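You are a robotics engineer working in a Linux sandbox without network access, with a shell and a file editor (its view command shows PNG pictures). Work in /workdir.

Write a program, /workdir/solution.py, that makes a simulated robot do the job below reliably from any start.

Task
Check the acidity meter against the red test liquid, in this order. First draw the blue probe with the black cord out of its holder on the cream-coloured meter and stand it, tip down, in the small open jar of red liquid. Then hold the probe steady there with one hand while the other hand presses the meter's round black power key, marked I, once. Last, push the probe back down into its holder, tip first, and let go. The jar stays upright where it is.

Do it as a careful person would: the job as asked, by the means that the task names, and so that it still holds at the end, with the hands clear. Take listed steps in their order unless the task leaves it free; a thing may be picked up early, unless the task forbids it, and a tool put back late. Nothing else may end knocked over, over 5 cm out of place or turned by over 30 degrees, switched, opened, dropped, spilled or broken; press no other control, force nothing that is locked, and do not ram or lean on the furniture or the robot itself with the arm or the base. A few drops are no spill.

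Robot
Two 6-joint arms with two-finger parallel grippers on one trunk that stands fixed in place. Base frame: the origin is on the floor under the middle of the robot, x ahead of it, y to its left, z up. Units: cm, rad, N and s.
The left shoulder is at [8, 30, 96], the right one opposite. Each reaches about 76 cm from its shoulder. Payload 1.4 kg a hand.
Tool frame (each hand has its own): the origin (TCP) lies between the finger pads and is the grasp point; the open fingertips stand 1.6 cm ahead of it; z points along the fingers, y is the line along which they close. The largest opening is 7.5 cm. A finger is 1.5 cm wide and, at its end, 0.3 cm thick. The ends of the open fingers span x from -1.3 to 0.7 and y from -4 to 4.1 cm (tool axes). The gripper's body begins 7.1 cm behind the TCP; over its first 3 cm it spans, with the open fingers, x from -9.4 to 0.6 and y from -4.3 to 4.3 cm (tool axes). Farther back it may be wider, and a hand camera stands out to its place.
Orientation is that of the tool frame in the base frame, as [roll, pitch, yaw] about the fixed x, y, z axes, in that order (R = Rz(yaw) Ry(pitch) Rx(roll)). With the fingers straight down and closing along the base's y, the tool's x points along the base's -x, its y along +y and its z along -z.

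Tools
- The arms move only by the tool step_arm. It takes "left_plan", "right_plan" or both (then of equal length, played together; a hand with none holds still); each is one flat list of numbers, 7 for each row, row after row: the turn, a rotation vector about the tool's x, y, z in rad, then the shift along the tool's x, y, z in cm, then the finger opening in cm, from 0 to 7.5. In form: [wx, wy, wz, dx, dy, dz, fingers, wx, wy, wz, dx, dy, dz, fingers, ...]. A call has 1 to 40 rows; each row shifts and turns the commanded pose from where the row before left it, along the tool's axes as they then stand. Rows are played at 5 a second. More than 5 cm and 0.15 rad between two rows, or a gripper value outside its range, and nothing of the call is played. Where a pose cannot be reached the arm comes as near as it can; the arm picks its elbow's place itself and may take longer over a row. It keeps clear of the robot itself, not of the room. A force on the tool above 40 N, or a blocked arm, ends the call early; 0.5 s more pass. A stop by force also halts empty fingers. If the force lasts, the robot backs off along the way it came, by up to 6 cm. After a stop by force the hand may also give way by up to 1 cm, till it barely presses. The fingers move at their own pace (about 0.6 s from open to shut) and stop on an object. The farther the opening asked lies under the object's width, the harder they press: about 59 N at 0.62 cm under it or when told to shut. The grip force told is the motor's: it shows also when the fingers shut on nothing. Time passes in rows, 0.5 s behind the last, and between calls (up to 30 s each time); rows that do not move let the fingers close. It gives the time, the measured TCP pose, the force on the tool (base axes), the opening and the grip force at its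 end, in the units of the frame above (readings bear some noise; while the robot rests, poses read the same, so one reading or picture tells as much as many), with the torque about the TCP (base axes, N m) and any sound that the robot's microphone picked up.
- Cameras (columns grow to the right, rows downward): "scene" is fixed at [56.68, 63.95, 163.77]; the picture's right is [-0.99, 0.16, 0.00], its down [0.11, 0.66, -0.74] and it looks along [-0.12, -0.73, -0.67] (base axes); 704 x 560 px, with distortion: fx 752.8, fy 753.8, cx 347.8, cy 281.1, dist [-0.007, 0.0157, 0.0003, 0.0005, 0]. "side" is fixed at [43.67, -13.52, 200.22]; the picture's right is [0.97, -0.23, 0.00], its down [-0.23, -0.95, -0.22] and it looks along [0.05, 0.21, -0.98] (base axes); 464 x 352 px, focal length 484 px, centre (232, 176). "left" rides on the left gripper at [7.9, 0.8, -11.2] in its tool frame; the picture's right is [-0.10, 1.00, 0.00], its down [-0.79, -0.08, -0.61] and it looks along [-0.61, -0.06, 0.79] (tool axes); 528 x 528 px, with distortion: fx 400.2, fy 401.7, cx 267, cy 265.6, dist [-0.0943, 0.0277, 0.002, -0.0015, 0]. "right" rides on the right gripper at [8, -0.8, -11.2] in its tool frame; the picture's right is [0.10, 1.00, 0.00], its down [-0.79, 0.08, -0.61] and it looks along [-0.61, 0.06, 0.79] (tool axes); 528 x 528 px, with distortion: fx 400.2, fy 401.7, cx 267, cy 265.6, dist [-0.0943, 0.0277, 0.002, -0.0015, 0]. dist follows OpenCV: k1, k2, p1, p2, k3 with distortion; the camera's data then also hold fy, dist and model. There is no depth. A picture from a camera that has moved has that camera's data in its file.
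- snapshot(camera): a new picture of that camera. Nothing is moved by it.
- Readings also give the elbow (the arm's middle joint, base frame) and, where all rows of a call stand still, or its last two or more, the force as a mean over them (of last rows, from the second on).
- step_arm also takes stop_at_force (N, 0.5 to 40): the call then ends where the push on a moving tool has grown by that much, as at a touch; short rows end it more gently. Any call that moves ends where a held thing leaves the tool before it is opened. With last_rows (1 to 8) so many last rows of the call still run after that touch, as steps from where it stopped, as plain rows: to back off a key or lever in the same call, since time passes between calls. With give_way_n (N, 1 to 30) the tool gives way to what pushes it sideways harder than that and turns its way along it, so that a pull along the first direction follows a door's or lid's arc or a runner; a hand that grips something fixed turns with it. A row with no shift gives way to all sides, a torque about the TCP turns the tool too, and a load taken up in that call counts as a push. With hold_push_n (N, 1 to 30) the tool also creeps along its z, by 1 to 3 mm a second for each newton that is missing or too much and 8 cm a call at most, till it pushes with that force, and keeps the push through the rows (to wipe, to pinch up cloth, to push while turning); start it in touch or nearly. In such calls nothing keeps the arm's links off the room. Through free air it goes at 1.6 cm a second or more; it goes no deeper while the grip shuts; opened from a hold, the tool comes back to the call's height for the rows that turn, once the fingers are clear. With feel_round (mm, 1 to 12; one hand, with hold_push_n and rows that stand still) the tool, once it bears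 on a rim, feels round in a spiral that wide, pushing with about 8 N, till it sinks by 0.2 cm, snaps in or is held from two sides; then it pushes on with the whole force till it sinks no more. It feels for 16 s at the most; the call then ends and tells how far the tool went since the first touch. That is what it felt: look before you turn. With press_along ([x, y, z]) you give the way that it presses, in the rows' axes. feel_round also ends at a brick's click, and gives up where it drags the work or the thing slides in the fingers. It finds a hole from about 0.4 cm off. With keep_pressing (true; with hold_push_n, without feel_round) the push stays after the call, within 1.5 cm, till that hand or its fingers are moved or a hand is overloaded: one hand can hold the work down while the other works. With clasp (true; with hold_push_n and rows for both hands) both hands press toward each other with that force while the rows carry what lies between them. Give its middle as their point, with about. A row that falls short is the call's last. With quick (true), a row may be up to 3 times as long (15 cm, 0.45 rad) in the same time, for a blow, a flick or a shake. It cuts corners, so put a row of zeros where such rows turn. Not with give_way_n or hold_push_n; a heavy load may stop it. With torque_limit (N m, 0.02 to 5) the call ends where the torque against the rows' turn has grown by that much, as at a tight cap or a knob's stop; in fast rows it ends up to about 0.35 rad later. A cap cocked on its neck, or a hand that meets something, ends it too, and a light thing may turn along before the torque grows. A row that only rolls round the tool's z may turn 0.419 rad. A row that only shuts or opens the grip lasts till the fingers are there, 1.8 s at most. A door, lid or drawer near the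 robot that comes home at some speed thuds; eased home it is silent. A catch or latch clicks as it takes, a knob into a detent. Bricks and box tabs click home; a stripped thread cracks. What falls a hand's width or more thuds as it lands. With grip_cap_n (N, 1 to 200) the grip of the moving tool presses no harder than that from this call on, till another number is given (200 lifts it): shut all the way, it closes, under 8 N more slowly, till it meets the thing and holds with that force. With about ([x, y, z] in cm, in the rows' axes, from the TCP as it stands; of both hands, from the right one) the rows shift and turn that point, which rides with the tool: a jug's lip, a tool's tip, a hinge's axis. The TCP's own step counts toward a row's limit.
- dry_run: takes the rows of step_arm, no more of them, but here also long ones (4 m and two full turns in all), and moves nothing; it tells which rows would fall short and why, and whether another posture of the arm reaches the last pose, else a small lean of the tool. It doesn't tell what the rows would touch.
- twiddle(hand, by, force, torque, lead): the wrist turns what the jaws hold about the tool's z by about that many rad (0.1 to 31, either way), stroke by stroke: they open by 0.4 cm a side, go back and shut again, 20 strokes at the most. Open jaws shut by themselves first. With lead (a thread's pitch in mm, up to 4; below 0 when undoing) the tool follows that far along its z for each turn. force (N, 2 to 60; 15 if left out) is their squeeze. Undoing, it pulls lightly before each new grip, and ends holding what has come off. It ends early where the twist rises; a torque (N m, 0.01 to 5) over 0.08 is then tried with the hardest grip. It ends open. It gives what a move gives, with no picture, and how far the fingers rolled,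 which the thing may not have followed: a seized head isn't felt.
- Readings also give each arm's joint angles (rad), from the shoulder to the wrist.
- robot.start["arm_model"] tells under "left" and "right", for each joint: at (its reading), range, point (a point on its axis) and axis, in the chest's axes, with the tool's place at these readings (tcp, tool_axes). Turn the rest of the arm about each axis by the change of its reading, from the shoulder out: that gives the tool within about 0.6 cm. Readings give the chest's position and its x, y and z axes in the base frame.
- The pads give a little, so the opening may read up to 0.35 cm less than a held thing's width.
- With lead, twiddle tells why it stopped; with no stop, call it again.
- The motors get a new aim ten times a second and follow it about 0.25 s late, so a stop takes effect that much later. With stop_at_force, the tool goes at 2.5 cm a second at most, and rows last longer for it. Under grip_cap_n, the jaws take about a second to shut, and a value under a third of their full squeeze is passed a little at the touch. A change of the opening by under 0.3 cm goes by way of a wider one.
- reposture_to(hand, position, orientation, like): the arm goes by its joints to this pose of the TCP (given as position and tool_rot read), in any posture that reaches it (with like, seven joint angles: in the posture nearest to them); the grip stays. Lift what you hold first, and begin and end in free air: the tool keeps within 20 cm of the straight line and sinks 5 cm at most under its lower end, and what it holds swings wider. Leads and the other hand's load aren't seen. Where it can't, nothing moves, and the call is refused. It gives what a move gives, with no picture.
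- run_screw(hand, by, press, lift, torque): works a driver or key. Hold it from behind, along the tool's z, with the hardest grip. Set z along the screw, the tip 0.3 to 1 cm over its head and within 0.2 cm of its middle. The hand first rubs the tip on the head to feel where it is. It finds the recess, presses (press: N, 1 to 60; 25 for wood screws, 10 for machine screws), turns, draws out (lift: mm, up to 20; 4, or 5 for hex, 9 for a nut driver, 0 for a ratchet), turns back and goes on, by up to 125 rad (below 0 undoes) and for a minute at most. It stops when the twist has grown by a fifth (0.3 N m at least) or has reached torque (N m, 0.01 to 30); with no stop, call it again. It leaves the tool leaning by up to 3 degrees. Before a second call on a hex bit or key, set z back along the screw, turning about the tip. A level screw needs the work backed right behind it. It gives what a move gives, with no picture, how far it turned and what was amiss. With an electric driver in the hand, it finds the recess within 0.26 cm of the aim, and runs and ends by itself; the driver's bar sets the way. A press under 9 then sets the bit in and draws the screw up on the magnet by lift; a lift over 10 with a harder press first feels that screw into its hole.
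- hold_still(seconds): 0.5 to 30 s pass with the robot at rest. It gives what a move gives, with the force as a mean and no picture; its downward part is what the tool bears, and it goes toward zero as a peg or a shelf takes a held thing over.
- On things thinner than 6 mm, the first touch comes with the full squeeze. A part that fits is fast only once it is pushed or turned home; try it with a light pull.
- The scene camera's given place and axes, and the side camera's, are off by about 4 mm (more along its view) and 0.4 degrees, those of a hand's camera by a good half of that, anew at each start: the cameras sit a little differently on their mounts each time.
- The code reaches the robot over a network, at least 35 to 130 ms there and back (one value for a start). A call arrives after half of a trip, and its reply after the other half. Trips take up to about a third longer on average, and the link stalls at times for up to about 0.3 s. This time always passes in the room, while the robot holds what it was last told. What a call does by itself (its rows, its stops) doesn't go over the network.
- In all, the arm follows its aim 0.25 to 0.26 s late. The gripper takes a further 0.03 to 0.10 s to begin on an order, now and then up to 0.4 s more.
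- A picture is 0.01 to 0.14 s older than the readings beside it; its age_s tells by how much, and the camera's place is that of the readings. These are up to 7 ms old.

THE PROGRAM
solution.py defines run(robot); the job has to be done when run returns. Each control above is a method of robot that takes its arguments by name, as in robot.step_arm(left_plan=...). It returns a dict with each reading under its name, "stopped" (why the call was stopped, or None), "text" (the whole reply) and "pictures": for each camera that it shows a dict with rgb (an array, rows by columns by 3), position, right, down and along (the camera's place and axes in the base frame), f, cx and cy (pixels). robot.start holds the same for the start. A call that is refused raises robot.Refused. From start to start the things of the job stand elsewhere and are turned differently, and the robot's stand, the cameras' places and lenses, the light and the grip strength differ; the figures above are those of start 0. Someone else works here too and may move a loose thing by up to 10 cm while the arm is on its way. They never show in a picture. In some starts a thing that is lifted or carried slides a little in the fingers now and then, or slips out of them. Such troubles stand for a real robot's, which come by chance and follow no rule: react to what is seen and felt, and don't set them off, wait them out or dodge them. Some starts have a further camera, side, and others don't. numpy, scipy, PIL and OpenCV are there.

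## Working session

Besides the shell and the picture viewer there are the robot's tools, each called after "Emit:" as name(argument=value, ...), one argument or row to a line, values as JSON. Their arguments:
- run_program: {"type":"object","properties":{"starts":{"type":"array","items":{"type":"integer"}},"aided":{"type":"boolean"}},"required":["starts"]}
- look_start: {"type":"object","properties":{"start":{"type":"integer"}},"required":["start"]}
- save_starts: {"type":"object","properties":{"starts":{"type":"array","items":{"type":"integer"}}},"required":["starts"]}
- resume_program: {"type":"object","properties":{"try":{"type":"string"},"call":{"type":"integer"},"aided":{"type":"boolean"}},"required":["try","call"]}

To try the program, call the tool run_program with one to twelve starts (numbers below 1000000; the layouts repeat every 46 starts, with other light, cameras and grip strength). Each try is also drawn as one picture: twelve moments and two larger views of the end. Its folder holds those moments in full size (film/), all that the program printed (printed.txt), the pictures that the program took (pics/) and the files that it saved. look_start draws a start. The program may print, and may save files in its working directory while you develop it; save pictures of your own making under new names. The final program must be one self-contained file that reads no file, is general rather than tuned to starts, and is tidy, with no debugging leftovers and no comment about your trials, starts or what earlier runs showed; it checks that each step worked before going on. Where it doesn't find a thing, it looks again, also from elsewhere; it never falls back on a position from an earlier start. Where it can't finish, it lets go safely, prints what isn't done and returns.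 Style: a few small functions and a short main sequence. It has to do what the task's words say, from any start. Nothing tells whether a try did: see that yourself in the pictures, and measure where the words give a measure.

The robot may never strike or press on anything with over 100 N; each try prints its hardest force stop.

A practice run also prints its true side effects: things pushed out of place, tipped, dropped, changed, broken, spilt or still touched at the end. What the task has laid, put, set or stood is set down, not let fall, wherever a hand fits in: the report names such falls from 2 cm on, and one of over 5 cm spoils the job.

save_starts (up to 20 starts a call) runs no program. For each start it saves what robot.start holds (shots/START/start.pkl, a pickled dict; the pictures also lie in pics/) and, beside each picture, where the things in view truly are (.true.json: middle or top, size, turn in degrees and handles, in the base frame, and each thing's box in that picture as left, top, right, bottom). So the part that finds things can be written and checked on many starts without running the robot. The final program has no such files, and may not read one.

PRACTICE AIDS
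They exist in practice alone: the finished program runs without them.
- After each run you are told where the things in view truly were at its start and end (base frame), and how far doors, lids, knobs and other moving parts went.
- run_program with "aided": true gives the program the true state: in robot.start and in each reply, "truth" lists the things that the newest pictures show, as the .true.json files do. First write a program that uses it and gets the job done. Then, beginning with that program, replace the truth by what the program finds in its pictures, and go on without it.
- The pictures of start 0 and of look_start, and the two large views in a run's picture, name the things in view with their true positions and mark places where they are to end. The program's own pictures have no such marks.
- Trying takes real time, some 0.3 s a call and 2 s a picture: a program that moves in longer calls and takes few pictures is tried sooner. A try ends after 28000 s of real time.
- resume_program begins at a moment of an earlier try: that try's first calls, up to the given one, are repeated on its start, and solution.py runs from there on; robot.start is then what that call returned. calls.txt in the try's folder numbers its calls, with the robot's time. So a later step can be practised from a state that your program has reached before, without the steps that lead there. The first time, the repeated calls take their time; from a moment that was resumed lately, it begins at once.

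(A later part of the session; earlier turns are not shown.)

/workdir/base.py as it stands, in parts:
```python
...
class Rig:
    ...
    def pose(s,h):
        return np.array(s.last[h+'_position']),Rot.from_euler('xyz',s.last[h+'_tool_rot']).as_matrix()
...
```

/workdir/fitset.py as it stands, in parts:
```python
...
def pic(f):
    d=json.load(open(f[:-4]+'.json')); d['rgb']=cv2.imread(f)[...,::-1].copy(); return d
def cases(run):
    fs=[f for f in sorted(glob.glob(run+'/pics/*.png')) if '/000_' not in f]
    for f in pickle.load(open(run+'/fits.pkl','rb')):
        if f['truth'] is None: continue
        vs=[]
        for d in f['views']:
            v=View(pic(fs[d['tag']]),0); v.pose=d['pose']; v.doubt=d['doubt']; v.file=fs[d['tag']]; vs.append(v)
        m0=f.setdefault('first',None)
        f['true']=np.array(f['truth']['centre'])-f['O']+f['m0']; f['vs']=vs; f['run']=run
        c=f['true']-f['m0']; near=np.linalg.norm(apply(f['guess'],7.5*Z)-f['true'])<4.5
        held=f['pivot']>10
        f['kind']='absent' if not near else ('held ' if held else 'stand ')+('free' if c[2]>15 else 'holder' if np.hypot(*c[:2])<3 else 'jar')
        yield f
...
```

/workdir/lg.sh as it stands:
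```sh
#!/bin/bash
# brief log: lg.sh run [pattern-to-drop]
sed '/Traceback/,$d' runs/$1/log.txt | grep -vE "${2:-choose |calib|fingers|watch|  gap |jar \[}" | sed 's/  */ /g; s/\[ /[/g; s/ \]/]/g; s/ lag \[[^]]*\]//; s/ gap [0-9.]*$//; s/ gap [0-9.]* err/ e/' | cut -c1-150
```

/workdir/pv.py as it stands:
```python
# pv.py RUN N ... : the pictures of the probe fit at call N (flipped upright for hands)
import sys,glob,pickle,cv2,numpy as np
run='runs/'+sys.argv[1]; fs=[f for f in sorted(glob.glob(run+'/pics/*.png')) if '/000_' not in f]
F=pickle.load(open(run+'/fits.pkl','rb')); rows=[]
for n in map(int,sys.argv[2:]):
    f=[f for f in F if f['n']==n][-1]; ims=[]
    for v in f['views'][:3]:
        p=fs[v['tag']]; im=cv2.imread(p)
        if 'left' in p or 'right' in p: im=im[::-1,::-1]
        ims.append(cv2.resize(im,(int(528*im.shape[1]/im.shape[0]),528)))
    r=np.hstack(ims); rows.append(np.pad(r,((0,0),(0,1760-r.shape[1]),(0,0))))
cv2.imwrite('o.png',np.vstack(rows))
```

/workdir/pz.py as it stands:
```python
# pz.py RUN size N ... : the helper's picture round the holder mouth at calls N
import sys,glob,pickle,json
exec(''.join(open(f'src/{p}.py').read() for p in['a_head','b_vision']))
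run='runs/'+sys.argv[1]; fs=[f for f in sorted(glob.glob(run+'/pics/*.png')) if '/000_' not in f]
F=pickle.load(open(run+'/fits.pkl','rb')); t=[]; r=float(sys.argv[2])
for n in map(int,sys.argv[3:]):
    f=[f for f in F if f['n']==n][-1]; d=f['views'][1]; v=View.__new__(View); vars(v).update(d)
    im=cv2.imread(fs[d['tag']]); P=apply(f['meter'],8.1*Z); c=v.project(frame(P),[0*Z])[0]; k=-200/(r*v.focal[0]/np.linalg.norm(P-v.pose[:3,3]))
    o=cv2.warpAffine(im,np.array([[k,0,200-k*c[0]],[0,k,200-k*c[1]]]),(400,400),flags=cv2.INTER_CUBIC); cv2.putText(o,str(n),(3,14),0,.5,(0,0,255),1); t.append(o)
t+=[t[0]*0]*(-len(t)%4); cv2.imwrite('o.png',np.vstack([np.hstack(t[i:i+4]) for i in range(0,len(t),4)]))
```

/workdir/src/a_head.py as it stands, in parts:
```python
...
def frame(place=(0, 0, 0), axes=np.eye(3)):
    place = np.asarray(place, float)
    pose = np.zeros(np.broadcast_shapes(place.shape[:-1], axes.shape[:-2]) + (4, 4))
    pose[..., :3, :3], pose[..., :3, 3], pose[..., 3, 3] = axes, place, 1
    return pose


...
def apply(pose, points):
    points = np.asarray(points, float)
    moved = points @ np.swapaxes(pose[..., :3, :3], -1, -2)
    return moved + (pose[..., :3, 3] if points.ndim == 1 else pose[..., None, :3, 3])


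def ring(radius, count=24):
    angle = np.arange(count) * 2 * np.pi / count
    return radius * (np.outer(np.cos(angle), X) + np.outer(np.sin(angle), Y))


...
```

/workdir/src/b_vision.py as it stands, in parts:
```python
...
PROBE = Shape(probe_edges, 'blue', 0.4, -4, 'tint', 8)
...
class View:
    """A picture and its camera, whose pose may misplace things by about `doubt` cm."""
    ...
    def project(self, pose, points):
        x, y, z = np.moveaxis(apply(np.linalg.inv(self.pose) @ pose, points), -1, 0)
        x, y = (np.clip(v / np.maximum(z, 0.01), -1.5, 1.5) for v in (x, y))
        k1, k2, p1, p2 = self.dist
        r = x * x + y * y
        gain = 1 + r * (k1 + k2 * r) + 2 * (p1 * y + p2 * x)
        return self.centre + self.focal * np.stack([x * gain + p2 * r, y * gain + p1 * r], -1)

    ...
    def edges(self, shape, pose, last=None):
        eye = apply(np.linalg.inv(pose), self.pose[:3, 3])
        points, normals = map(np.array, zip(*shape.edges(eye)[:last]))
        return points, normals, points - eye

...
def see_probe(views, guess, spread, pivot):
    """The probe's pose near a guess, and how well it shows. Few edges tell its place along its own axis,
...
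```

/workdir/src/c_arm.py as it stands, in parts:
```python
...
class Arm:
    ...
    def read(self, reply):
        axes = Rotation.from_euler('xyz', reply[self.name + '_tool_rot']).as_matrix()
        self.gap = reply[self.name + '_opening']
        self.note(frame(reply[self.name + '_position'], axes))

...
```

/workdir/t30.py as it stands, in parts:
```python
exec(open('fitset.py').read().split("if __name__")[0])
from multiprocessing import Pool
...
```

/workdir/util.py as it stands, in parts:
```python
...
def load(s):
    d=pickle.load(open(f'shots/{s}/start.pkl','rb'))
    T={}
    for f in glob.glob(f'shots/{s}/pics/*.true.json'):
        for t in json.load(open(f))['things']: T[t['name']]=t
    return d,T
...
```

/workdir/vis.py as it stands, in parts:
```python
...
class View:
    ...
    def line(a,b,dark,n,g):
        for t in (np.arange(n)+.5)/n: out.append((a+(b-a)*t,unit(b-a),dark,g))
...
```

```bash
cd /workdir; python pz.py 031_start211 9 329 359 376 384 448 472 479 500 510 528 546 561; ./lg.sh 031_start211 "watch|jar \[|fingers|stops so far|calib|steer|follow|meter\?|held|  gap|choose" | awk '$1>=323' | cut -c1-120
```

```text
323 647 probe [-32.86 16.37 17.32] tip [-34.47 14.39 10.27] tilt 19.8 [0.54 0.96 0.1] TRUE [-32.9 16.3 17.] tilt 20
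323 647 stand_in_holder right
323 647 line_up right
329 668 probe [-1.63 -0.45 20.32] tip [-0.3 0.03 12.95] tilt 10.9 [0.46 0.92 0.] TRUE [-1.8 -0.4 20.3] tilt 12
330 673 ELBOW right 0.288
331 675 ELBOW right 0.283
332 677 ELBOW right 0.244
348 698 probe [-1.18 -0.64 19.81] tip [0.09 -0.09 12.44] tilt 10.6 [0.5 0.92 0.] TRUE [-1.3 -0.6 19.8] tilt 11
355 711 ELBOW right 0.274
356 712 ELBOW right 0.274
359 712 probe [-1.04 -0.21 20.99] tip [-0.25 0.38 13.55] tilt 7.6 [0.5 0.67 0.] TRUE [-0.4 -0.4 19.9] tilt 10
359 712 clear_hands
360 715 ELBOW right 0.258
360 715 stand_in_jar right
360 715 line_up right
361 722 ELBOW right 0.257
367 737 probe [-34.34 14.38 17.92] tip [-34.94 14.51 10.45] tilt 4.7 [0.52 0.94 0.62] TRUE [-34.3 14.2 17.6] tilt 4
376 750 probe [-33.07 15.74 16.4] tip [-34.19 15.6 8.98] tilt 8.6 [0.5 0.96 0.65] TRUE [-33. 15.6 16.1] tilt 7
377 752 settle_in_jar right
384 764 probe [-33.1 15.53 8.27] tip [-33.81 15.17 0.81] tilt 6.1 [0.27 0.52 0.42] TRUE [-32.9 15.3 7.9] tilt 6
384 764 let_go right
389 771 probe [-33.11 15.47 8.03] tip [-33.98 15.33 0.58] tilt 6.7 [0.4 0.52 0.46] TRUE [-32.9 15.3 7.9] tilt 6
393 789 probe [-33.36 15.05 8.28] tip [-33.73 15.01 0.79] tilt 2.9 [0.67] TRUE [-32.9 15.3 7.9] tilt 6
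393 789 put_back
393 789 fetch
393 789 hold_in_jar right
393 789 take right
396 795 probe [-33.25 15.18 8.13] tip [-33.92 14.99 0.66] tilt 5.3 [0.58 0.65] TRUE [-32.9 15.3 7.9] tilt 6
402 810 probe [-32.92 15.97 8.01] tip [-33.77 15.6 0.56] tilt 7.1 [0.4 0.58 0.56] TRUE [-32.9 15.3 7.9] tilt 6
404 819 let_go right
409 827 probe [-32.92 15.79 7.69] tip [-35.2 14.59 0.65] tilt 20.2 [0.38 0.58 0.54] TRUE [-32.6 15.7 7.6] tilt 20
413 833 TROUBLE find_jar the jar is not to be seen [0. 0.25 0.]
413 833 probe [-32.68 15.51 7.78] tip [-35. 14.34 0.74] tilt 20.3 [0.46 0.58 0.12] TRUE [-32.6 15.7 7.6] tilt 20
417 853 settle_in_jar right
424 860 probe [-33.89 15.32 8.29] tip [-34.75 14.76 0.86] tilt 7.9 [0.31 0.54 0.06] TRUE [-33.7 15.1 7.9] tilt 7
424 860 lift_out right
430 870 probe [-33.78 15.4 17.53] tip [-34.72 14.93 10.1] tilt 8.0 [0.48 0.96 0.1] TRUE [-33.7 15.3 17.1] tilt 7
430 870 stand_in_holder right
430 870 line_up right
437 892 probe [-1.52 -0.22 18.89] tip [-0.5 0.19 11.47] tilt 8.4 [0.44 0.94 0.] TRUE [-1.6 -0.1 18.9] tilt 9
442 902 ELBOW right 0.293
448 906 probe [-1.11 -0.4 17.34] tip [-0.18 0.09 9.91] tilt 8.1 [0.48 0.9 0.] TRUE [-1.1 -0.4 17.3] tilt 9
457 917 probe [-0.87 -0.58 15.6] tip [0.01 -0.11 8.17] tilt 7.7 [0.48 0.9 0.] TRUE [-0.8 -0.6 15.6] tilt 8
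460 924 line_up right
466 942 METER [-0.09 0. -0.] 1.1
466 942 probe [-1.4 -0.09 16.28] tip [-0.94 0.16 8.8] tilt 4.0 [0.5 0.98 0.] TRUE [-1.4 -0.1 16.3] tilt 5
472 948 probe [-1.44 -0.6 21.52] tip [-0.09 0.02 14.17] tilt 11.4 [0.5 1. 0.] TRUE [-1.4 -0.6 21.5] tilt 12
479 957 probe [-1.44 -0.65 17.84] tip [-0.58 -0.32 10.4] tilt 7.1 [0.48 0.94 0.] TRUE [-1.4 -0.8 17.8] tilt 8
490 970 probe [-1.11 -0.3 16.22] tip [-0.25 0.04 8.78] tilt 7.1 [0.46 0.88 0.] TRUE [-1.1 -0.4 16.2] tilt 8
500 983 probe [-0.96 -0.35 15.55] tip [0.1 0.06 8.13] tilt 8.7 [0.48 0.92 0.] TRUE [-0.9 -0.4 15.5] tilt 9
504 991 line_up right
510 1010 probe [-1.8 -0.11 18.7] tip [-1.21 0.19 11.23] tilt 5.1 [0.5 0.9 0.02] TRUE [-1.9 -0.1 18.6] tilt 7
522 1026 probe [-1.27 -0.64 18.52] tip [-0.26 -0.17 11.11] tilt 8.5 [0.48 0.92 0.] TRUE [-1.3 -0.7 18.5] tilt 10
524 1031 ELBOW right 0.297
528 1032 probe [-0.83 -0.48 15.91] tip [0.05 -0.19 8.47] tilt 7.1 [0.5 0.88 0.] TRUE [-0.8 -0.5 15.5] tilt 7
536 1041 probe [-1.15 -0.29 16.41] tip [-0.36 0. 8.96] tilt 6.5 [0.48 0.92 0.] TRUE [-1.1 -0.3 16.4] tilt 8
546 1054 probe [-0.9 -0.18 15.84] tip [0.21 0.2 8.43] tilt 9.0 [0.5 0.92 0.] TRUE [-0.8 -0.2 15.8] tilt 10
550 1063 ELBOW right 0.291
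552 1067 ELBOW right 0.295
553 1069 TROUBLE stand_in_holder the probe does not go into its holder 
553 1069 clear_hands
554 1071 stand_in_jar right
554 1071 line_up right
561 1093 probe [-33.7 14.9 18.1] tip [-34.43 15.03 10.64] tilt 5.7 [0.48 0.9 0.58] TRUE [-33.6 14.8 17.8] tilt 5
570 1104 probe [-33.39 14.88 17.2] tip [-34.08 15.18 9.74] tilt 5.8 [0.44 0.92 0.58] TRUE [-33.3 14.8 16.9] tilt 5
576 1110 probe [-33.22 14.79 16.76] tip [-33.91 15.25 9.31] tilt 6.4 [0.48 0.96 0.56] TRUE [-33.1 14.7 16.4] tilt 5
585 1122 probe [-32.99 15.69 16.38] tip [-34.11 15.53 8.96] tilt 8.7 [0.52 0.92 0.6] TRUE [-32.9 15.6 16.] tilt 7
585 1122 settle_in_jar right
592 1135 probe [-33.13 15.7 8.23] tip [-33.85 15.5 0.77] tilt 5.8 [0.27 0.5 0.38] TRUE [-33.1 15.4 7.9] tilt 6
592 1135 let_go right
597 1142 probe [-32.8 15.65 7.69] tip [-35.43 15.14 0.69] tilt 20.9 [0.38 0.56 0.42] TRUE [-32.6 15.5 7.6] tilt 20
601 1160 probe [-33.35 14.96 7.76] tip [-32.27 17.89 0.94] tilt 24.6 [0.88] TRUE [-32.6 15.5 7.6] tilt 20
```

View /workdir/o.png

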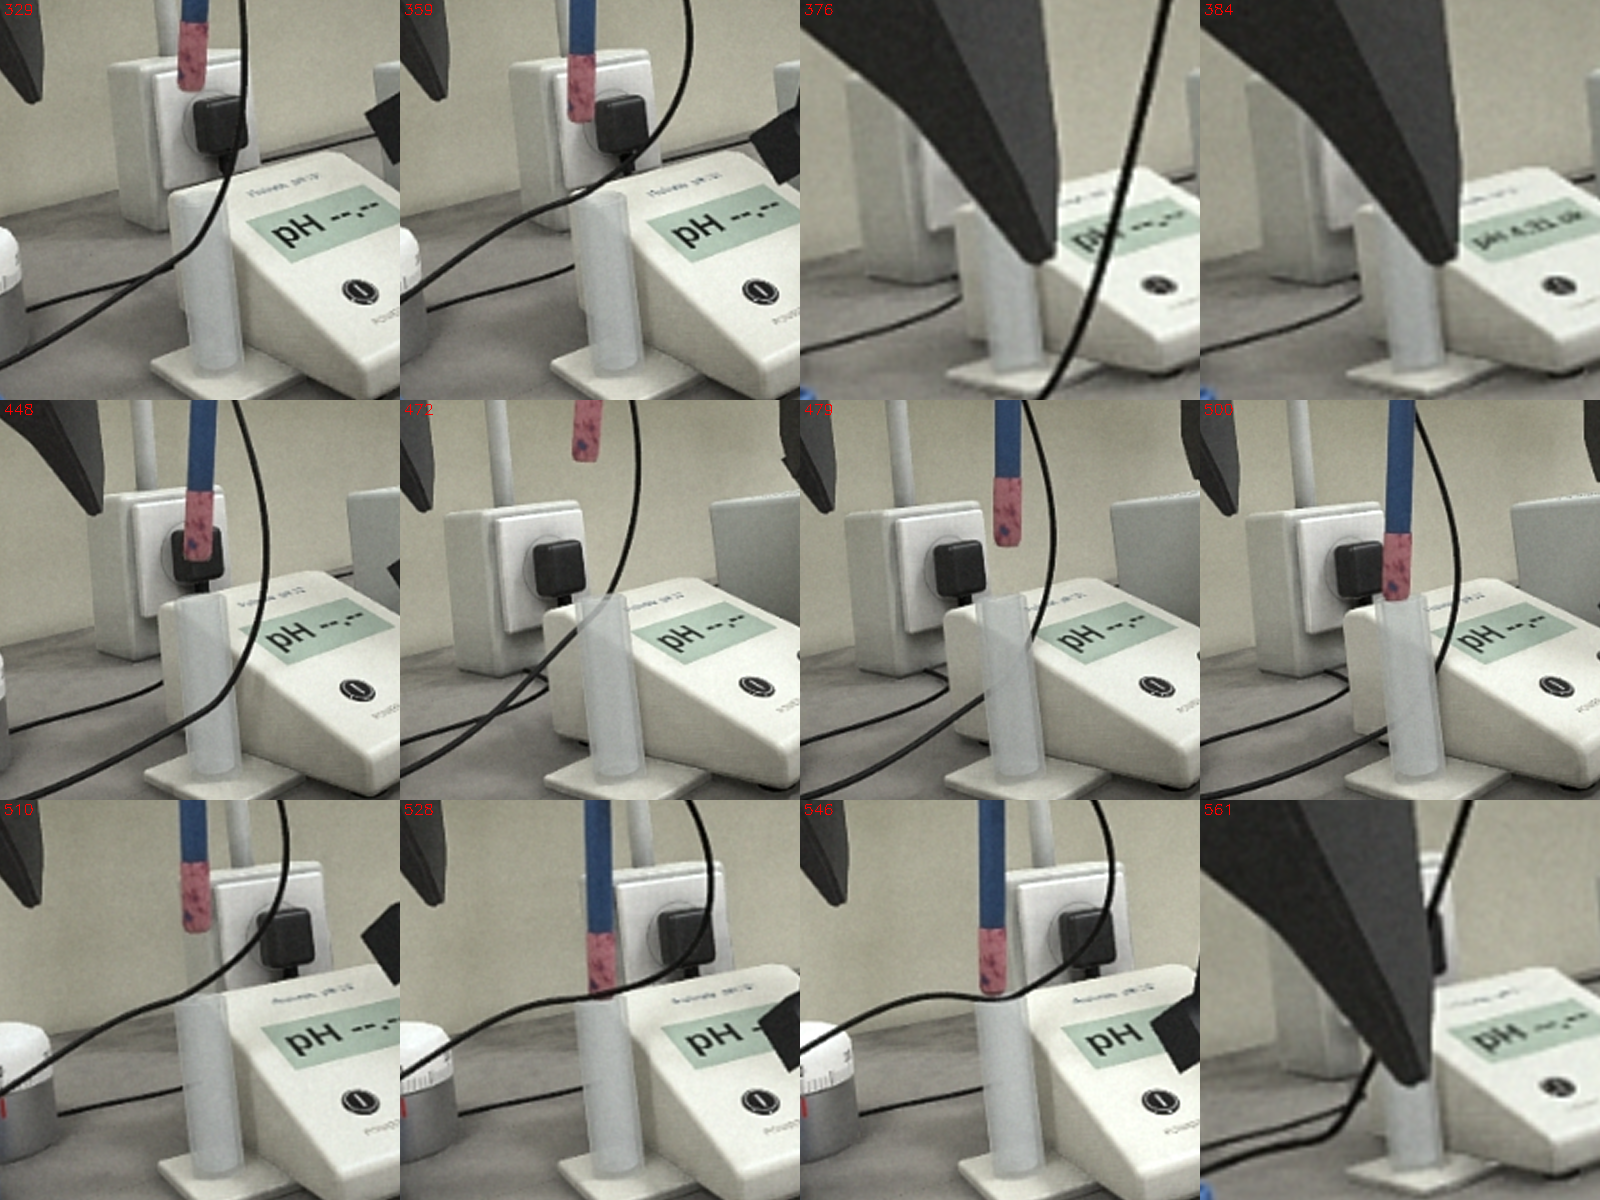

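```bash
cd /workdir; cat runs/028*/printed.txt | cut -c1-330; for r in runs/031* runs/030* runs/029*; do echo -n "${r:5}:$(grep -c ELBOW $r/log.txt) "; done; python - <<'E'
import pickle,numpy as np
for s in (0,3,5,7,27):
    d=pickle.load(open(f'shots/{s}/start.pkl','rb'))
    print(s,[(d[h+'_position'],d[h+'_tool_rot']) for h in('left','right')], d['chest position'])
E
```

```text
left 0.6: 0.61 0.61 0.62 s0.023 | 0.5: 0.52 0.51 0.51 s0.019 | 0.45: 0.47 0.47 0.41 s0.014 | 0.41: 0.39 0.38 0.37 s0.016 | 0.38: 0.33 0.30 0.29 s0.016 | 0.36: 0.33 0.34 0.38 s0.016 | 0.34: 0.40 0.35 0.23 s0.019 | 0.32: 0.31 0.34 0.27 s0.006
right 0.6: 0.65 0.63 0.62 s0.023 | 0.5: 0.55 0.51 0.54 s0.021 | 0.45: 0.53 0.52 0.49 s0.010 | 0.41: 0.48 0.50 0.44 s0.009 | 0.38: 0.41 0.43 0.43 s0.022 | 0.36: 0.42 0.39 0.39 s0.014 | 0.34: 0.38 0.38 0.33 s0.009 | 0.32: 0.37 0.28 0.36 s0.018
left 0.6: 0.63 0.60 0.61 s0.019 | 0.5: 0.50 0.49 0.49 s0.021 | 0.45: 0.44 0.40 0.41 s0.024 | 0.41: 0.37 0.38 0.42 s0.013 | 0.38: 0.38 0.38 0.35 s0.012 | 0.36: 0.35 0.39 0.36 s0.019 | 0.34: 0.34 0.35 0.31 s0.012 | 0.32: 0.32 0.36 0.32 s0.018
right 0.6: 0.60 0.59 0.59 s0.025 | 0.5: 0.51 0.48 0.47 s0.016 | 0.45: 0.44 0.46 0.43 s0.013 | 0.41: 0.41 0.41 0.41 s0.010 | 0.38: 0.39 0.38 0.42 s0.022 | 0.36: 0.36 0.33 0.33 s0.017 | 0.34: 0.30 0.38 0.31 s0.011 | 0.32: 0.28 0.27 0.26 s0.023
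left 0.6: 0.64 0.62 0.62 s0.019 | 0.5: 0.55 0.52 0.49 s0.016 | 0.45: 0.50 0.45 0.42 s0.012 | 0.41: 0.41 0.40 0.40 s0.015 | 0.38: 0.39 0.43 0.39 s0.016 | 0.36: 0.39 0.40 0.38 s0.026 | 0.34: 0.39 0.40 0.39 s0.033 | 0.32: 0.38 0.39 0.39 s0.033
right 0.6: 0.60 0.60 0.58 s0.017 | 0.5: 0.51 0.52 0.50 s0.015 | 0.45: 0.44 0.47 0.43 s0.007 | 0.41: 0.36 0.37 0.41 s0.023 | 0.38: 0.32 0.35 0.30 s0.007 | 0.36: 0.30 0.35 0.37 s0.013 | 0.34: 0.35 0.32 0.34 s0.016 | 0.32: 0.38 0.34 0.37 s0.018
left 0.6: 0.58 0.59 0.58 s0.020 | 0.5: 0.48 0.45 0.47 s0.023 | 0.45: 0.46 0.44 0.41 s0.014 | 0.41: 0.38 0.40 0.41 s0.011 | 0.38: 0.39 0.36 0.40 s0.012 | 0.36: 0.35 0.34 0.29 s0.021 | 0.34: 0.27 0.25 0.27 s0.031 | 0.32: 0.31 0.33 0.32 s0.022
right 0.6: 0.62 0.59 0.59 s0.022 | 0.5: 0.52 0.51 0.48 s0.011 | 0.45: 0.45 0.45 0.40 s0.012 | 0.41: 0.39 0.38 0.35 s0.011 | 0.38: 0.38 0.35 0.28 s0.019 | 0.36: 0.35 0.27 0.34 s0.031 | 0.34: 0.29 0.35 0.23 s0.013 | 0.32: 0.28 0.34 0.27 s0.019
031_start143:0 031_start187:0 031_start211:11 031_start219:0 031_start220:0 031_start221:0 031_start233:0 031_start235:0 030_start103:0 030_start114:0 030_start143:0 030_start145:0 030_start165:0 030_start187:0 030_start211:0 030_start217:0 030_start218:0 030_start219:0 029_start103:0 029_start114:0 029_start143:0 029_start145:0 029_start163:0 029_start164:0 029_start165:0 029_start167:0 029_start168:0 029_start170:0 0 [([30.6, 30.25, 103.3], [3.136, 0.004, -3.14]), ([23.78, -46.24, 103.44], [-3.138, 0.005, -3.138])] [0.01, 0.01, 96.0]
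3 [([30.81, 29.98, 88.43], [3.136, 0.01, 3.133]), ([30.57, -29.86, 88.41], [3.137, 0.0, -3.134])] [0.01, 0.03, 96.02]
5 [([30.59, 29.8, 88.45], [-3.136, 0.002, 3.133]), ([30.57, -30.01, 88.44], [3.135, 0.0, -3.14])] [0.03, -0.01, 95.99]
7 [([30.17, 30.02, 88.88], [-3.135, -0.016, 3.141]), ([30.65, -30.18, 88.45], [-3.136, 0.005, -3.141])] [0.01, 0.01, 96.0]
27 [([30.6, 29.82, 88.52], [-3.136, 0.002, 3.135]), ([30.53, -30.05, 88.43], [3.138, 0.0, 3.142])] [0.0, -0.02, 95.99]
```

```bash
cd /workdir
for s in 211 233 220 221 235; do echo == $s; grep -E "calib right|held|choose_carrier|choose r \[[^]]*\] cost" runs/031_start$s/log.txt | awk '$1<170' | awk '/choose_carrier/{c=2;next} /choose r/{if(c>0){print;c=0};next} /held/{if(l!="held")print; l="held"; next} {print; l=""}' | sed 's/  */ /g; s/\[ /[/g; s/ \]/]/g' | cut -c1-130; done
```

```text
== 211
 14 40 calib right [0.98] before [0.03 -0.28 -0.98] [0. -0.5 -0.1 -0.6 -0.7 -0.5] [-0.27 -0.28 -0.05]
 17 44 calib right [0.99] before [-0.11 -0.26 0.04] [0.1 -0.8 0.2 -0.6 -0.7 -0.7] [-0.06 -0.06 -0.05]
 18 50 choose r [-0.05 0.63 -0.39 0.37 -0.06] cost 24.4 gap 0.8 spare 0.4
 36 98 held [-0.82 -0.01 12.42] pitch -12 gap 1.4
 95 218 calib right [0.65] before [0.75 -0.13 0.1] [0.7 0.4 -1.2 -0.4 -0.1 -0.1] [-0.83 -0.63 0.14]
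126 255 calib right [0.74] before [0.1 0.11 0.13] [0.5 1.2 -2.6 0.1 -0.2 -0.2] [-1.07 -0.55 0.11]
134 278 choose r [-0. 0.59 -0.45 1. -0.33] cost 60.8 gap 0.5 spare 0.0
155 328 held [-0.94 0.03 12.28] pitch -15 gap 1.4
== 233
 14 41 calib right [0.97] before [-0.48 -0.02 -0.57] [-0.2 -0.2 -0.5 0.4 -0.3 -0.5] [0.41 0.11 0.08]
 17 46 calib right [0.99] before [-0.07 -0.17 -0.25] [-0.4 -0.4 0. -0.4 -0.6 -0.8] [0.25 0.26 0.06]
 18 52 choose r [-0.04 -0.66 -0.4 0.42 -0.52] cost 33.2 gap 0.7 spare 0.0
 35 99 held [-0.71 -0.14 12.37] pitch -12 gap 1.41
 85 199 calib right [0.75] before [0.38 -0.07 0.31] [0. 1. -1.9 0.5 -0.2 -0.6] [-0.1 -0.08 0.25]
114 230 calib right [0.71] before [-0.03 0.27 0.02] [-0.5 1.1 -2.1 0.6 -0.6 -0.8] [-0.24 0.24 0.25]
122 253 choose r [-0.05 0.68 -0.43 0.86 -0.26] cost 51.9 gap 0.7 spare -0.0
139 292 held [-0.78 0.11 11.97] pitch -13 gap 1.41
== 220
 14 34 calib right [0.99] before [-1.1 -0.87 -0.78] [1.2 0.8 -1.3 0.2 2.5 -1.8] [0.8 0.79 0.16]
 17 39 calib right [1.] before [0.06 -0.27 -0.16] [0.9 0.4 -0.8 -0.2 1.9 -1.9] [0.75 0.99 0.06]
 18 45 choose r [0.02 -0.02 -0.05 0. 0.05] cost 0.0 gap 4.1 spare 1.8
 21 52 calib right [1.] before [-0.11 0.24 -0.09] [0.9 0.7 -1.1 -0.5 2.1 -1.6] [0.52 0.79 0.11]
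 26 64 calib right [0.97] before [-0.02 0. -0.01] [0.9 0.7 -1.1 -0.5 2.1 -1.6] [0.52 0.81 0.11]
 34 84 calib right [1.] before [0.02 -0.02 0.] [0.9 0.7 -1.1 -0.4 2.1 -1.7] [0.55 0.84 0.11]
 34 84 held [-0.41 0.07 13.03] pitch -1 gap 1.43
 58 135 calib right [0.75] before [0.17 -0.12 0.16] [1.1 1.5 -1.7 -0.5 2.4 -1.8] [0.25 0.77 0.43]
 88 166 calib right [0.77] before [-0.1 0.36 0.04] [0.2 1.1 -1.1 -0.6 1.8 -2.4] [0.21 1.38 0.41]
 96 188 held [-0.38 -0.03 12.49] pitch -2 gap 1.43
103 212 calib right [0.99] before [-0.07 0.07 -0.07] [0.8 1. -1.2 -0.5 2.2 -1.9] [0.41 0.89 0.26]
103 212 held [-0.41 0.03 13.] pitch -2 gap 1.43
110 219 calib right [0.99] before [-0.02 0.02 -0.02] [0.8 1. -1.3 -0.5 2.2 -1.9] [0.4 0.92 0.27]
110 219 held [-0.45 -0. 13.] pitch -2 gap 1.43
118 228 calib right [0.98] before [-0.04 0.03 -0.01] [0.8 1. -1.3 -0.5 2.2 -1.9] [0.41 0.92 0.27]
118 228 held [-0.36 0.04 12.98] pitch 0 gap 1.43
125 241 calib right [0.98] before [0.02 0.01 -0.03] [0.8 1. -1.3 -0.5 2.2 -1.9] [0.39 0.95 0.29]
125 241 held [-0.37 0.08 12.89] pitch -1 gap 1.43
130 251 calib right [0.98] before [-0.02 -0. -0.01] [0.8 1.1 -1.3 -0.5 2.2 -1.9] [0.38 0.97 0.29]
== 221
 14 34 calib right [1.] before [0.41 1.05 0.84] [-0.8 -0.1 0.3 1.3 -1. -2.5] [0.24 -0.42 0.08]
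 17 38 calib right [1.] before [0.02 -0.24 -0.1] [-0.9 -0.3 0.4 1.3 -1.3 -2.6] [0.29 -0.23 0.08]
 18 44 choose r [0. 0. 0. 0. 0.] cost 0.0 gap 4.9 spare 1.8
 21 52 calib right [0.99] before [-0.14 0.36 0.05] [-0.8 0.1 0.3 0.9 -1. -2.3] [0.06 -0.51 0.16]
 26 63 calib right [0.95] before [-0.03 0.02 -0.02] [-0.8 0. 0.4 0.8 -1. -2.3] [0.05 -0.46 0.15]
 36 84 calib right [0.98] before [-0.01 -0.01 -0.01] [-0.8 -0. 0.4 0.8 -1. -2.3] [0.09 -0.44 0.15]
 36 84 held [-0.08 0.18 13.22] pitch 9 gap 1.44
 60 132 calib right [0.77] before [0.16 -0.25 0.18] [-0.3 0.8 -0.1 0.7 -0.8 -2.] [-0.06 -0.89 0.4]
 91 167 calib right [0.75] before [0.03 0.01 0.04] [-0.4 0.7 -0. 0.7 -0.9 -2.1] [-0.09 -0.81 0.41]
 99 190 held [0.11 -0.02 13.13] pitch 10 gap 1.44
105 211 calib right [0.98] before [-0.06 0.22 -0.09] [-0.3 0.3 0.1 0.8 -0.6 -2.] [0.07 -0.83 0.26]
105 211 held [-0.01 0.47 13.09] pitch 9 gap 1.44
116 224 calib right [0.98] before [-0.04 0.07 -0.02] [-0.3 0.4 0.1 0.8 -0.6 -2.] [0.07 -0.84 0.27]
116 224 held [-0. 0.47 13.11] pitch 10 gap 1.44
124 233 calib right [0.97] before [-0.01 0.05 -0.02] [-0.3 0.4 0.1 0.9 -0.6 -2.] [0.06 -0.83 0.27]
124 233 held [-0.02 0.42 13.11] pitch 9 gap 1.44
128 242 calib right [0.97] before [0. 0.03 -0.01] [-0.3 0.3 0.1 0.9 -0.6 -2.] [0.06 -0.81 0.26]
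128 242 held [-0.01 0.29 13.08] pitch 9 gap 1.44
133 249 calib right [0.95] before [-0.01 0.02 -0.02] [-0.3 0.4 0.1 0.9 -0.6 -2.] [0.05 -0.8 0.28]
== 235
 14 37 calib right [0.99] before [-1.41 0.1 -0.91] [-0.3 0.2 -0.9 -0.6 -0.1 -1.3] [0.74 0.11 0.07]
 17 42 calib right [0.99] before [0.02 -0.15 -0.] [-0.3 0.2 -0.9 -0.6 -0.1 -1.3] [0.77 0.19 0.04]
 18 48 choose r [-0.05 0.64 -0.41 0.69 -0.16] cost 42.3 gap 0.9 spare -0.0
 35 94 held [-1.32 -0.08 12.31] pitch -14 gap 1.41
 84 203 calib right [0.71] before [0.28 -0.26 0.22] [0.5 1.1 -2.2 -0.1 0.5 -0.8] [0.68 -0.47 0.18]
115 235 calib right [0.75] before [0.02 0.04 0.04] [0.4 1.3 -2.3 0. 0.5 -0.9] [0.62 -0.35 0.21]
123 259 calib right [0.66] before [0.14 0.29 -0.36] [0.6 1.3 -2.3 -0.4 0.9 -0.6] [0.33 -0.52 0.14]
123 259 choose r [0.02 0.74 -0.43 1.1 -0.15] cost 81.7 gap 0.5 spare -0.2
144 308 held [-1.13 0.07 12.58] pitch -14 gap 1.41
```

```bash
cd /workdir; cat > pz.py <<'E'
# pz.py RUN size N ... : the helper's picture round the holder mouth at calls N, with the model of holder and probe
import sys,glob,pickle,json
exec(open('fitset.py').read().split("def cases")[0])
run='runs/'+sys.argv[1]; fs=[f for f in sorted(glob.glob(run+'/pics/*.png')) if '/000_' not in f]
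F=pickle.load(open(run+'/fits.pkl','rb')); t=[]; r=float(sys.argv[2])
for n in map(int,sys.argv[3:]):
    f=[f for f in F if f['n']==n][-1]; vs=[]
    for d in f['views']:
        v=View(pic(fs[d['tag']]),0); v.pose=d['pose']; v.doubt=d['doubt']; vs.append(v)
    p=see_probe(vs,f['guess'],f['spread'],f['pivot'])[0]; v=vs[1]
    im=cv2.imread(fs[f['views'][1]['tag']]); P=apply(f['meter'],8.1*Z); c=v.project(frame(P),[0*Z])[0]; k=-200/(r*v.focal[0]/np.linalg.norm(P-v.pose[:3,3]))
    o=cv2.warpAffine(im,np.array([[k,0,200-k*c[0]],[0,k,200-k*c[1]]]),(400,400),flags=cv2.INTER_CUBIC); cv2.putText(o,f'{n} {(p[:3,3]-P).round(2)}',(3,14),0,.5,(0,0,255),1)
    for pts,col in ((v.project(p,v.edges(PROBE,p)[0]),(0,255,0)),(v.project(f['meter'],np.vstack([ring(1.0,12)+z*Z for z in (8.1,5)])),(255,0,255))):
        for q in pts: cv2.circle(o,tuple((k*(q-c)+200).round().astype(int).tolist()),1,col,-1)
    t.append(o)
t+=[t[0]*0]*(-len(t)%4); cv2.imwrite('o.png',np.vstack([np.hstack(t[i:i+4]) for i in range(0,len(t),4)]))
E
python pz.py 031_start211 4 448 457 490 500; cp o.png o2.png; python pz.py 031_start233 4 170 178 187 194; python -c "
import cv2,numpy as np; cv2.imwrite('o.png',np.vstack([cv2.imread('o2.png'),cv2.imread('o.png')]))"
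```

```text
(no output)
```

View /workdir/o.png

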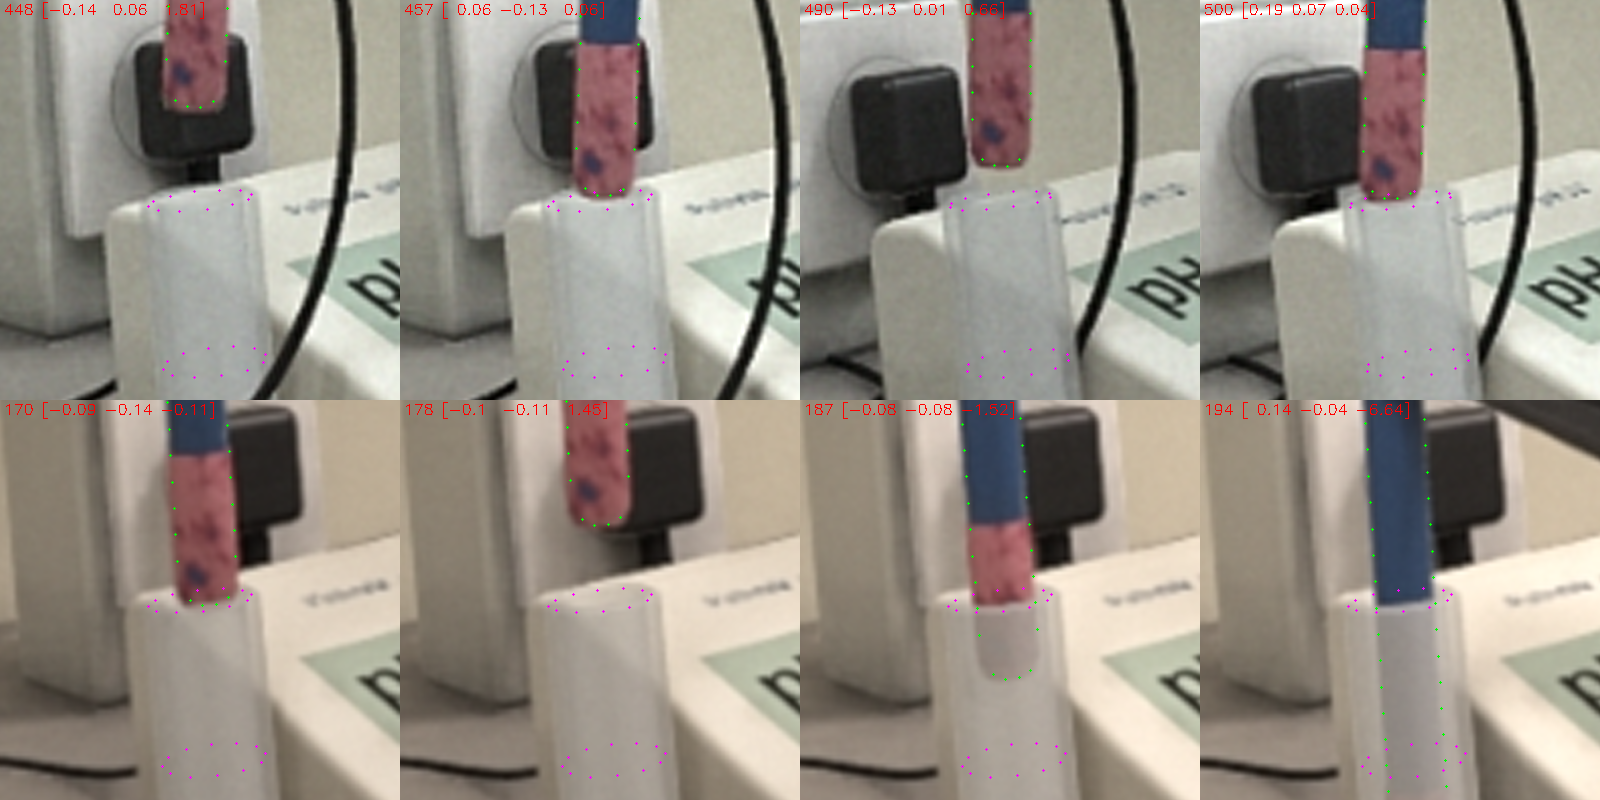

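```bash
cd /workdir; grep -E "steer|follow r|held" runs/031_start211/log.txt | awk '($1>=437 && $1<=460) || ($1>=479 && $1<=504)' | sed 's/  */ /g; s/\[ /[/g; s/ \]/]/g' | cut -c1-120
```

```text
437 892 held [-0.33 -0.02 12.09] pitch -14 gap 1.4
438 895 steer r [1] [-0.48 0.21 11.31] [19. -23. -0.] lag [-0.5 -0.3 -0.5 0.3 -0.5 0.3] gap 1.4
439 897 steer r [1] [-0.44 0.21 11.19] [20. -23. 0.] lag [-0.4 0.2 -0.5 0.1 -0.2 0.] gap 1.4
440 899 steer r [1] [-0.37 0.26 8.46] [19. -20. -0.] lag [-0.4 -1.2 -0.5 -0.2 -0.4 0.1] gap 1.4
441 900 steer r [1] [-0.4 0.25 9.37] [19. -21. -0.] lag [-0.4 -1. -0.5 -0.2 -0.4 0.1] gap 1.4
442 902 steer r [3, 4] [-0.4 0.17 10.43] [19. -22. 1.] lag [-0.4 -0.2 -0.5 -0.3 0. -0.2] gap 1.4
443 903 steer r [3, 4] [-0.29 0.06 11.13] [18. -23. 1.] lag [-0.4 0. -0.5 0. 0.1 -0.1] gap 1.4
444 905 steer r [3, 4] [-0.17 -0.01 10.1] [18. -22. 1.] lag [-0.4 -0.9 -0.5 0.3 0.4 -0.2] gap 1.4
445 906 steer r [3, 4] [-0.19 -0.03 10.] [18. -22. 1.] lag [-0.4 -0.9 -0.5 0.5 0.4 -0.1] gap 1.4
448 906 held [-0.34 -0.07 12.05] pitch -14 gap 1.4
449 909 steer r [3, 4] [-0.33 -0.12 9.83] [17. -21. 1.] lag [-0.4 -0.7 -0.5 0.2 -0. -0.1] gap 1.4
450 910 steer r [1] [-0.32 -0.15 9.5] [17. -21. 1.] lag [-0.4 -0.4 -0.5 0.1 0.1 -0.1] gap 1.4
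451 912 steer r [1] [-0.29 -0.18 8.89] [17. -20. 1.] lag [-0.3 -0.3 -0.5 0. 0. -0.2] gap 1.4
452 914 steer r [1] [-0.18 -0.12 8.3] [17. -21. 1.] lag [-0.3 -0.5 -0.5 0.9 -0.1 -0.2] gap 1.4
453 916 steer r [1] [-0.07 -0.06 8.25] [17. -21. 1.] lag [-0.4 -0.2 -0.5 1.5 -0.3 -0.2] gap 1.4
454 917 steer r [1] [-0.04 -0.06 8.2] [17. -21. 1.] lag [-0.4 0.2 -0.5 1.8 -0.1 -0.2] gap 1.4
457 917 held [-0.21 -0.03 11.97] pitch -14 gap 1.4
458 920 steer r [1] [-0.14 -0.16 8.18] [17. -21. 1.] lag [-0.3 -0.6 -0.5 1.1 -0.1 -0.2] gap 1.4
459 922 steer r [1] [-0.37 -0.17 8.48] [17. -20. 1.] lag [-0.3 -1.1 -0.5 -0. -0. -0.3] gap 1.4
460 924 steer r [1] [-0.35 -0.15 9.81] [17. -21. 1.] lag [-0.4 -0.9 -0.5 -0.1 -0.2 -0.3] gap 1.4
479 957 held [-0.16 0.02 12.06] pitch -14 gap 1.4
480 960 steer r [1] [-0.63 -0.41 10.49] [20. -21. -0.] lag [-0.3 -0. -0.5 0.3 -0. -0.1] gap 1.4
481 962 steer r [1] [-0.63 -0.43 9.87] [20. -20. -0.] lag [-0.3 0. -0.5 0.3 -0. -0.1] gap 1.4
482 963 steer r [1] [-0.6 -0.44 9.76] [20. -20. -0.] lag [-0.2 0.3 -0.5 0.3 0. -0.2] gap 1.4
483 964 steer r [3, 4] [-0.4 -0.2 10.05] [20. -21. -0.] lag [-0.3 -0. -0.5 -0.3 -0.3 -0.2] gap 1.4
484 966 steer r [3, 4] [-0.25 0.06 10.94] [21. -23. -0.] lag [-0.4 0.1 -0.5 0.5 -0.2 -0.2] gap 1.4
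485 967 steer r [3, 4] [-0.29 -0.18 9.24] [21. -21. -0.] lag [-0.2 -0.8 -0.5 -0.2 0. -0.1] gap 1.4
486 969 steer r [3, 4] [-0.27 -0.19 8.85] [21. -21. -0.] lag [-0.2 -1.1 -0.5 -0.1 -0.2 -0.2] gap 1.4
487 970 steer r [3, 4] [-0.34 -0.07 8.9] [21. -21. -0.] lag [-0.3 -1.1 -0.5 -0.1 -0.2 -0.2] gap 1.4
490 970 held [-0.24 -0.03 12.09] pitch -14 gap 1.4
491 973 steer r [3, 4] [-0.4 -0.03 8.92] [21. -21. -0.] lag [-0.3 -0.9 -0.5 -0.1 -0.1 -0.2] gap 1.4
492 974 steer r [3, 4] [-0.33 -0.09 8.89] [21. -21. -0.] lag [-0.2 -1.1 -0.5 -0.1 0.2 -0.2] gap 1.4
493 976 steer r [1] [-0.24 -0.03 9.] [21. -21. -0.] lag [-0.2 -0.6 -0.5 0.1 0.2 -0.2] gap 1.4
494 978 steer r [1] [-0.25 -0.01 8.55] [21. -21. -1.] lag [-0.2 -0.4 -0.5 0.1 0.3 -0.2] gap 1.4
495 979 steer r [1] [-0.27 0. 8.42] [20. -21. -0.] lag [-0.3 0.2 -0.5 -0.2 -0.1 -0.2] gap 1.4
496 981 steer r [1] [-0.14 0.02 8.08] [20. -21. -0.] lag [-0.3 0.1 -0.5 1. -0.1 -0.2] gap 1.4
497 983 steer r [1] [-0.01 0.1 8.04] [21. -22. -0.] lag [-0.2 0. -0.5 2.7 -0. -0.3] gap 1.4
500 983 held [-0.13 0.01 11.88] pitch -14 gap 1.4
501 986 steer r [1] [-0.42 0.02 7.1] [21. -19. -0.] lag [-0.3 -0.9 -0.5 -0.3 -0. -0.3] gap 1.4
502 988 steer r [1] [-0.32 -0.02 9.6] [20. -21. -0.] lag [-0.3 -0.8 -0.5 0. -0.1 -0.3] gap 1.4
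503 990 steer r [1] [-0.34 -0.1 9.34] [20. -21. -0.] lag [-0.2 -1.2 -0.5 -0. -0. -0.3] gap 1.4
504 991 steer r [1] [-0.37 -0.13 9.84] [20. -22. -0.] lag [-0.2 -1.2 -0.5 -0.1 -0.1 -0.3] gap 1.4
```

```bash
cd /workdir; cat > t32.py <<'E'
# overlay the carrier's camera body in the helper's picture
import sys,glob,pickle,json
exec(open('fitset.py').read().split("def cases")[0])
from itertools import product
t=[]
for run,n in (('031_start211',235),('031_start233',194),('031_start233',206),('031_start187',195),('031_start220',103),('031_start219',None),('031_start221',133),('031_start235',None)):
    run='runs/'+run; fs=[f for f in sorted(glob.glob(run+'/pics/*.png')) if '/000_' not in f]
    F=[f for f in pickle.load(open(run+'/fits.pkl','rb')) if f['pivot']>10]; f=[f for f in F if f['n']==n or n is None][-1]; vs=[]
    for d in f['views']:
        v=View.__new__(View); vars(v).update(d); vs.append(v)
    cam=vs[0].pose; v=vs[1]; P=cam[:3,3]; r=5
    im=cv2.imread(fs[v.tag]); c=v.project(frame(P),[0*Z])[0]; k=-200/(r*v.focal[0]/np.linalg.norm(P-v.pose[:3,3]))
    o=cv2.warpAffine(im,np.array([[k,0,200-k*c[0]],[0,k,200-k*c[1]]]),(400,400),flags=cv2.INTER_CUBIC)
    o=(255*(o/255)**.6).astype('u1')
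    C=np.array(list(product((-1.25,1.25),(-1.25,1.25),(-2.5,0))))
    q=(k*(v.project(cam,C)-c)+200).round().astype(int)
    for i in range(8):
        for j in range(i):
            if (C[i]!=C[j]).sum()==1: cv2.line(o,tuple(q[i].tolist()),tuple(q[j].tolist()),(0,255,0),1)
    cv2.circle(o,(200,200),3,(0,0,255),-1)
    cv2.putText(o,f"{run[-3:]} {f['n']} low {apply(cam,C)[:,2].min()-90:.2f} c {P[2]-90:.2f}",(3,14),0,.5,(0,0,255),1); t.append(o)
cv2.imwrite('o.png',np.vstack([np.hstack(t[i:i+4]) for i in range(0,len(t),4)]))
E
python t32.py
```

```text
Traceback (most recent call last):
  File "/workdir/t32.py", line 8, in <module>
    F=[f for f in pickle.load(open(run+'/fits.pkl','rb')) if f['pivot']>10]; f=[f for f in F if f['n']==n or n is None][-1]; vs=[]
                                                                               ~~~~~~~~~~~~~~~~~~~~~~~~~~~~~~~~~~~~~~~~^^^^
IndexError: list index out of range
```

View /workdir/o.png

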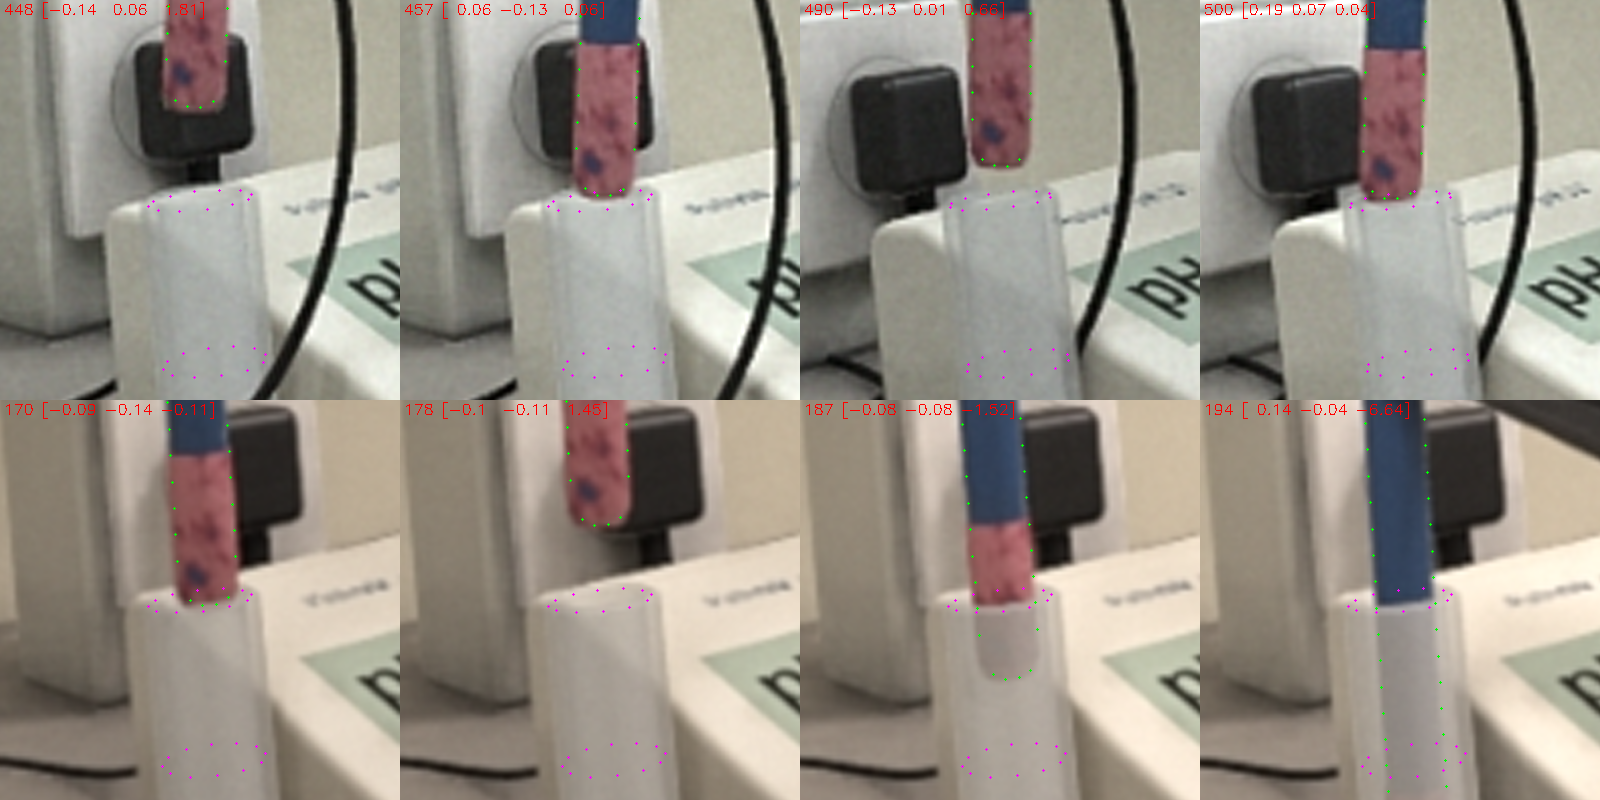

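```bash
cd /workdir; sed -i "s/f=\[f for f in F if f\['n'\]==n or n is None\]\[-1\]/f=min(F,key=lambda f:abs(f['n']-(n or 9999)))/" t32.py; python t32.py && echo ok
```

```text
ok
```

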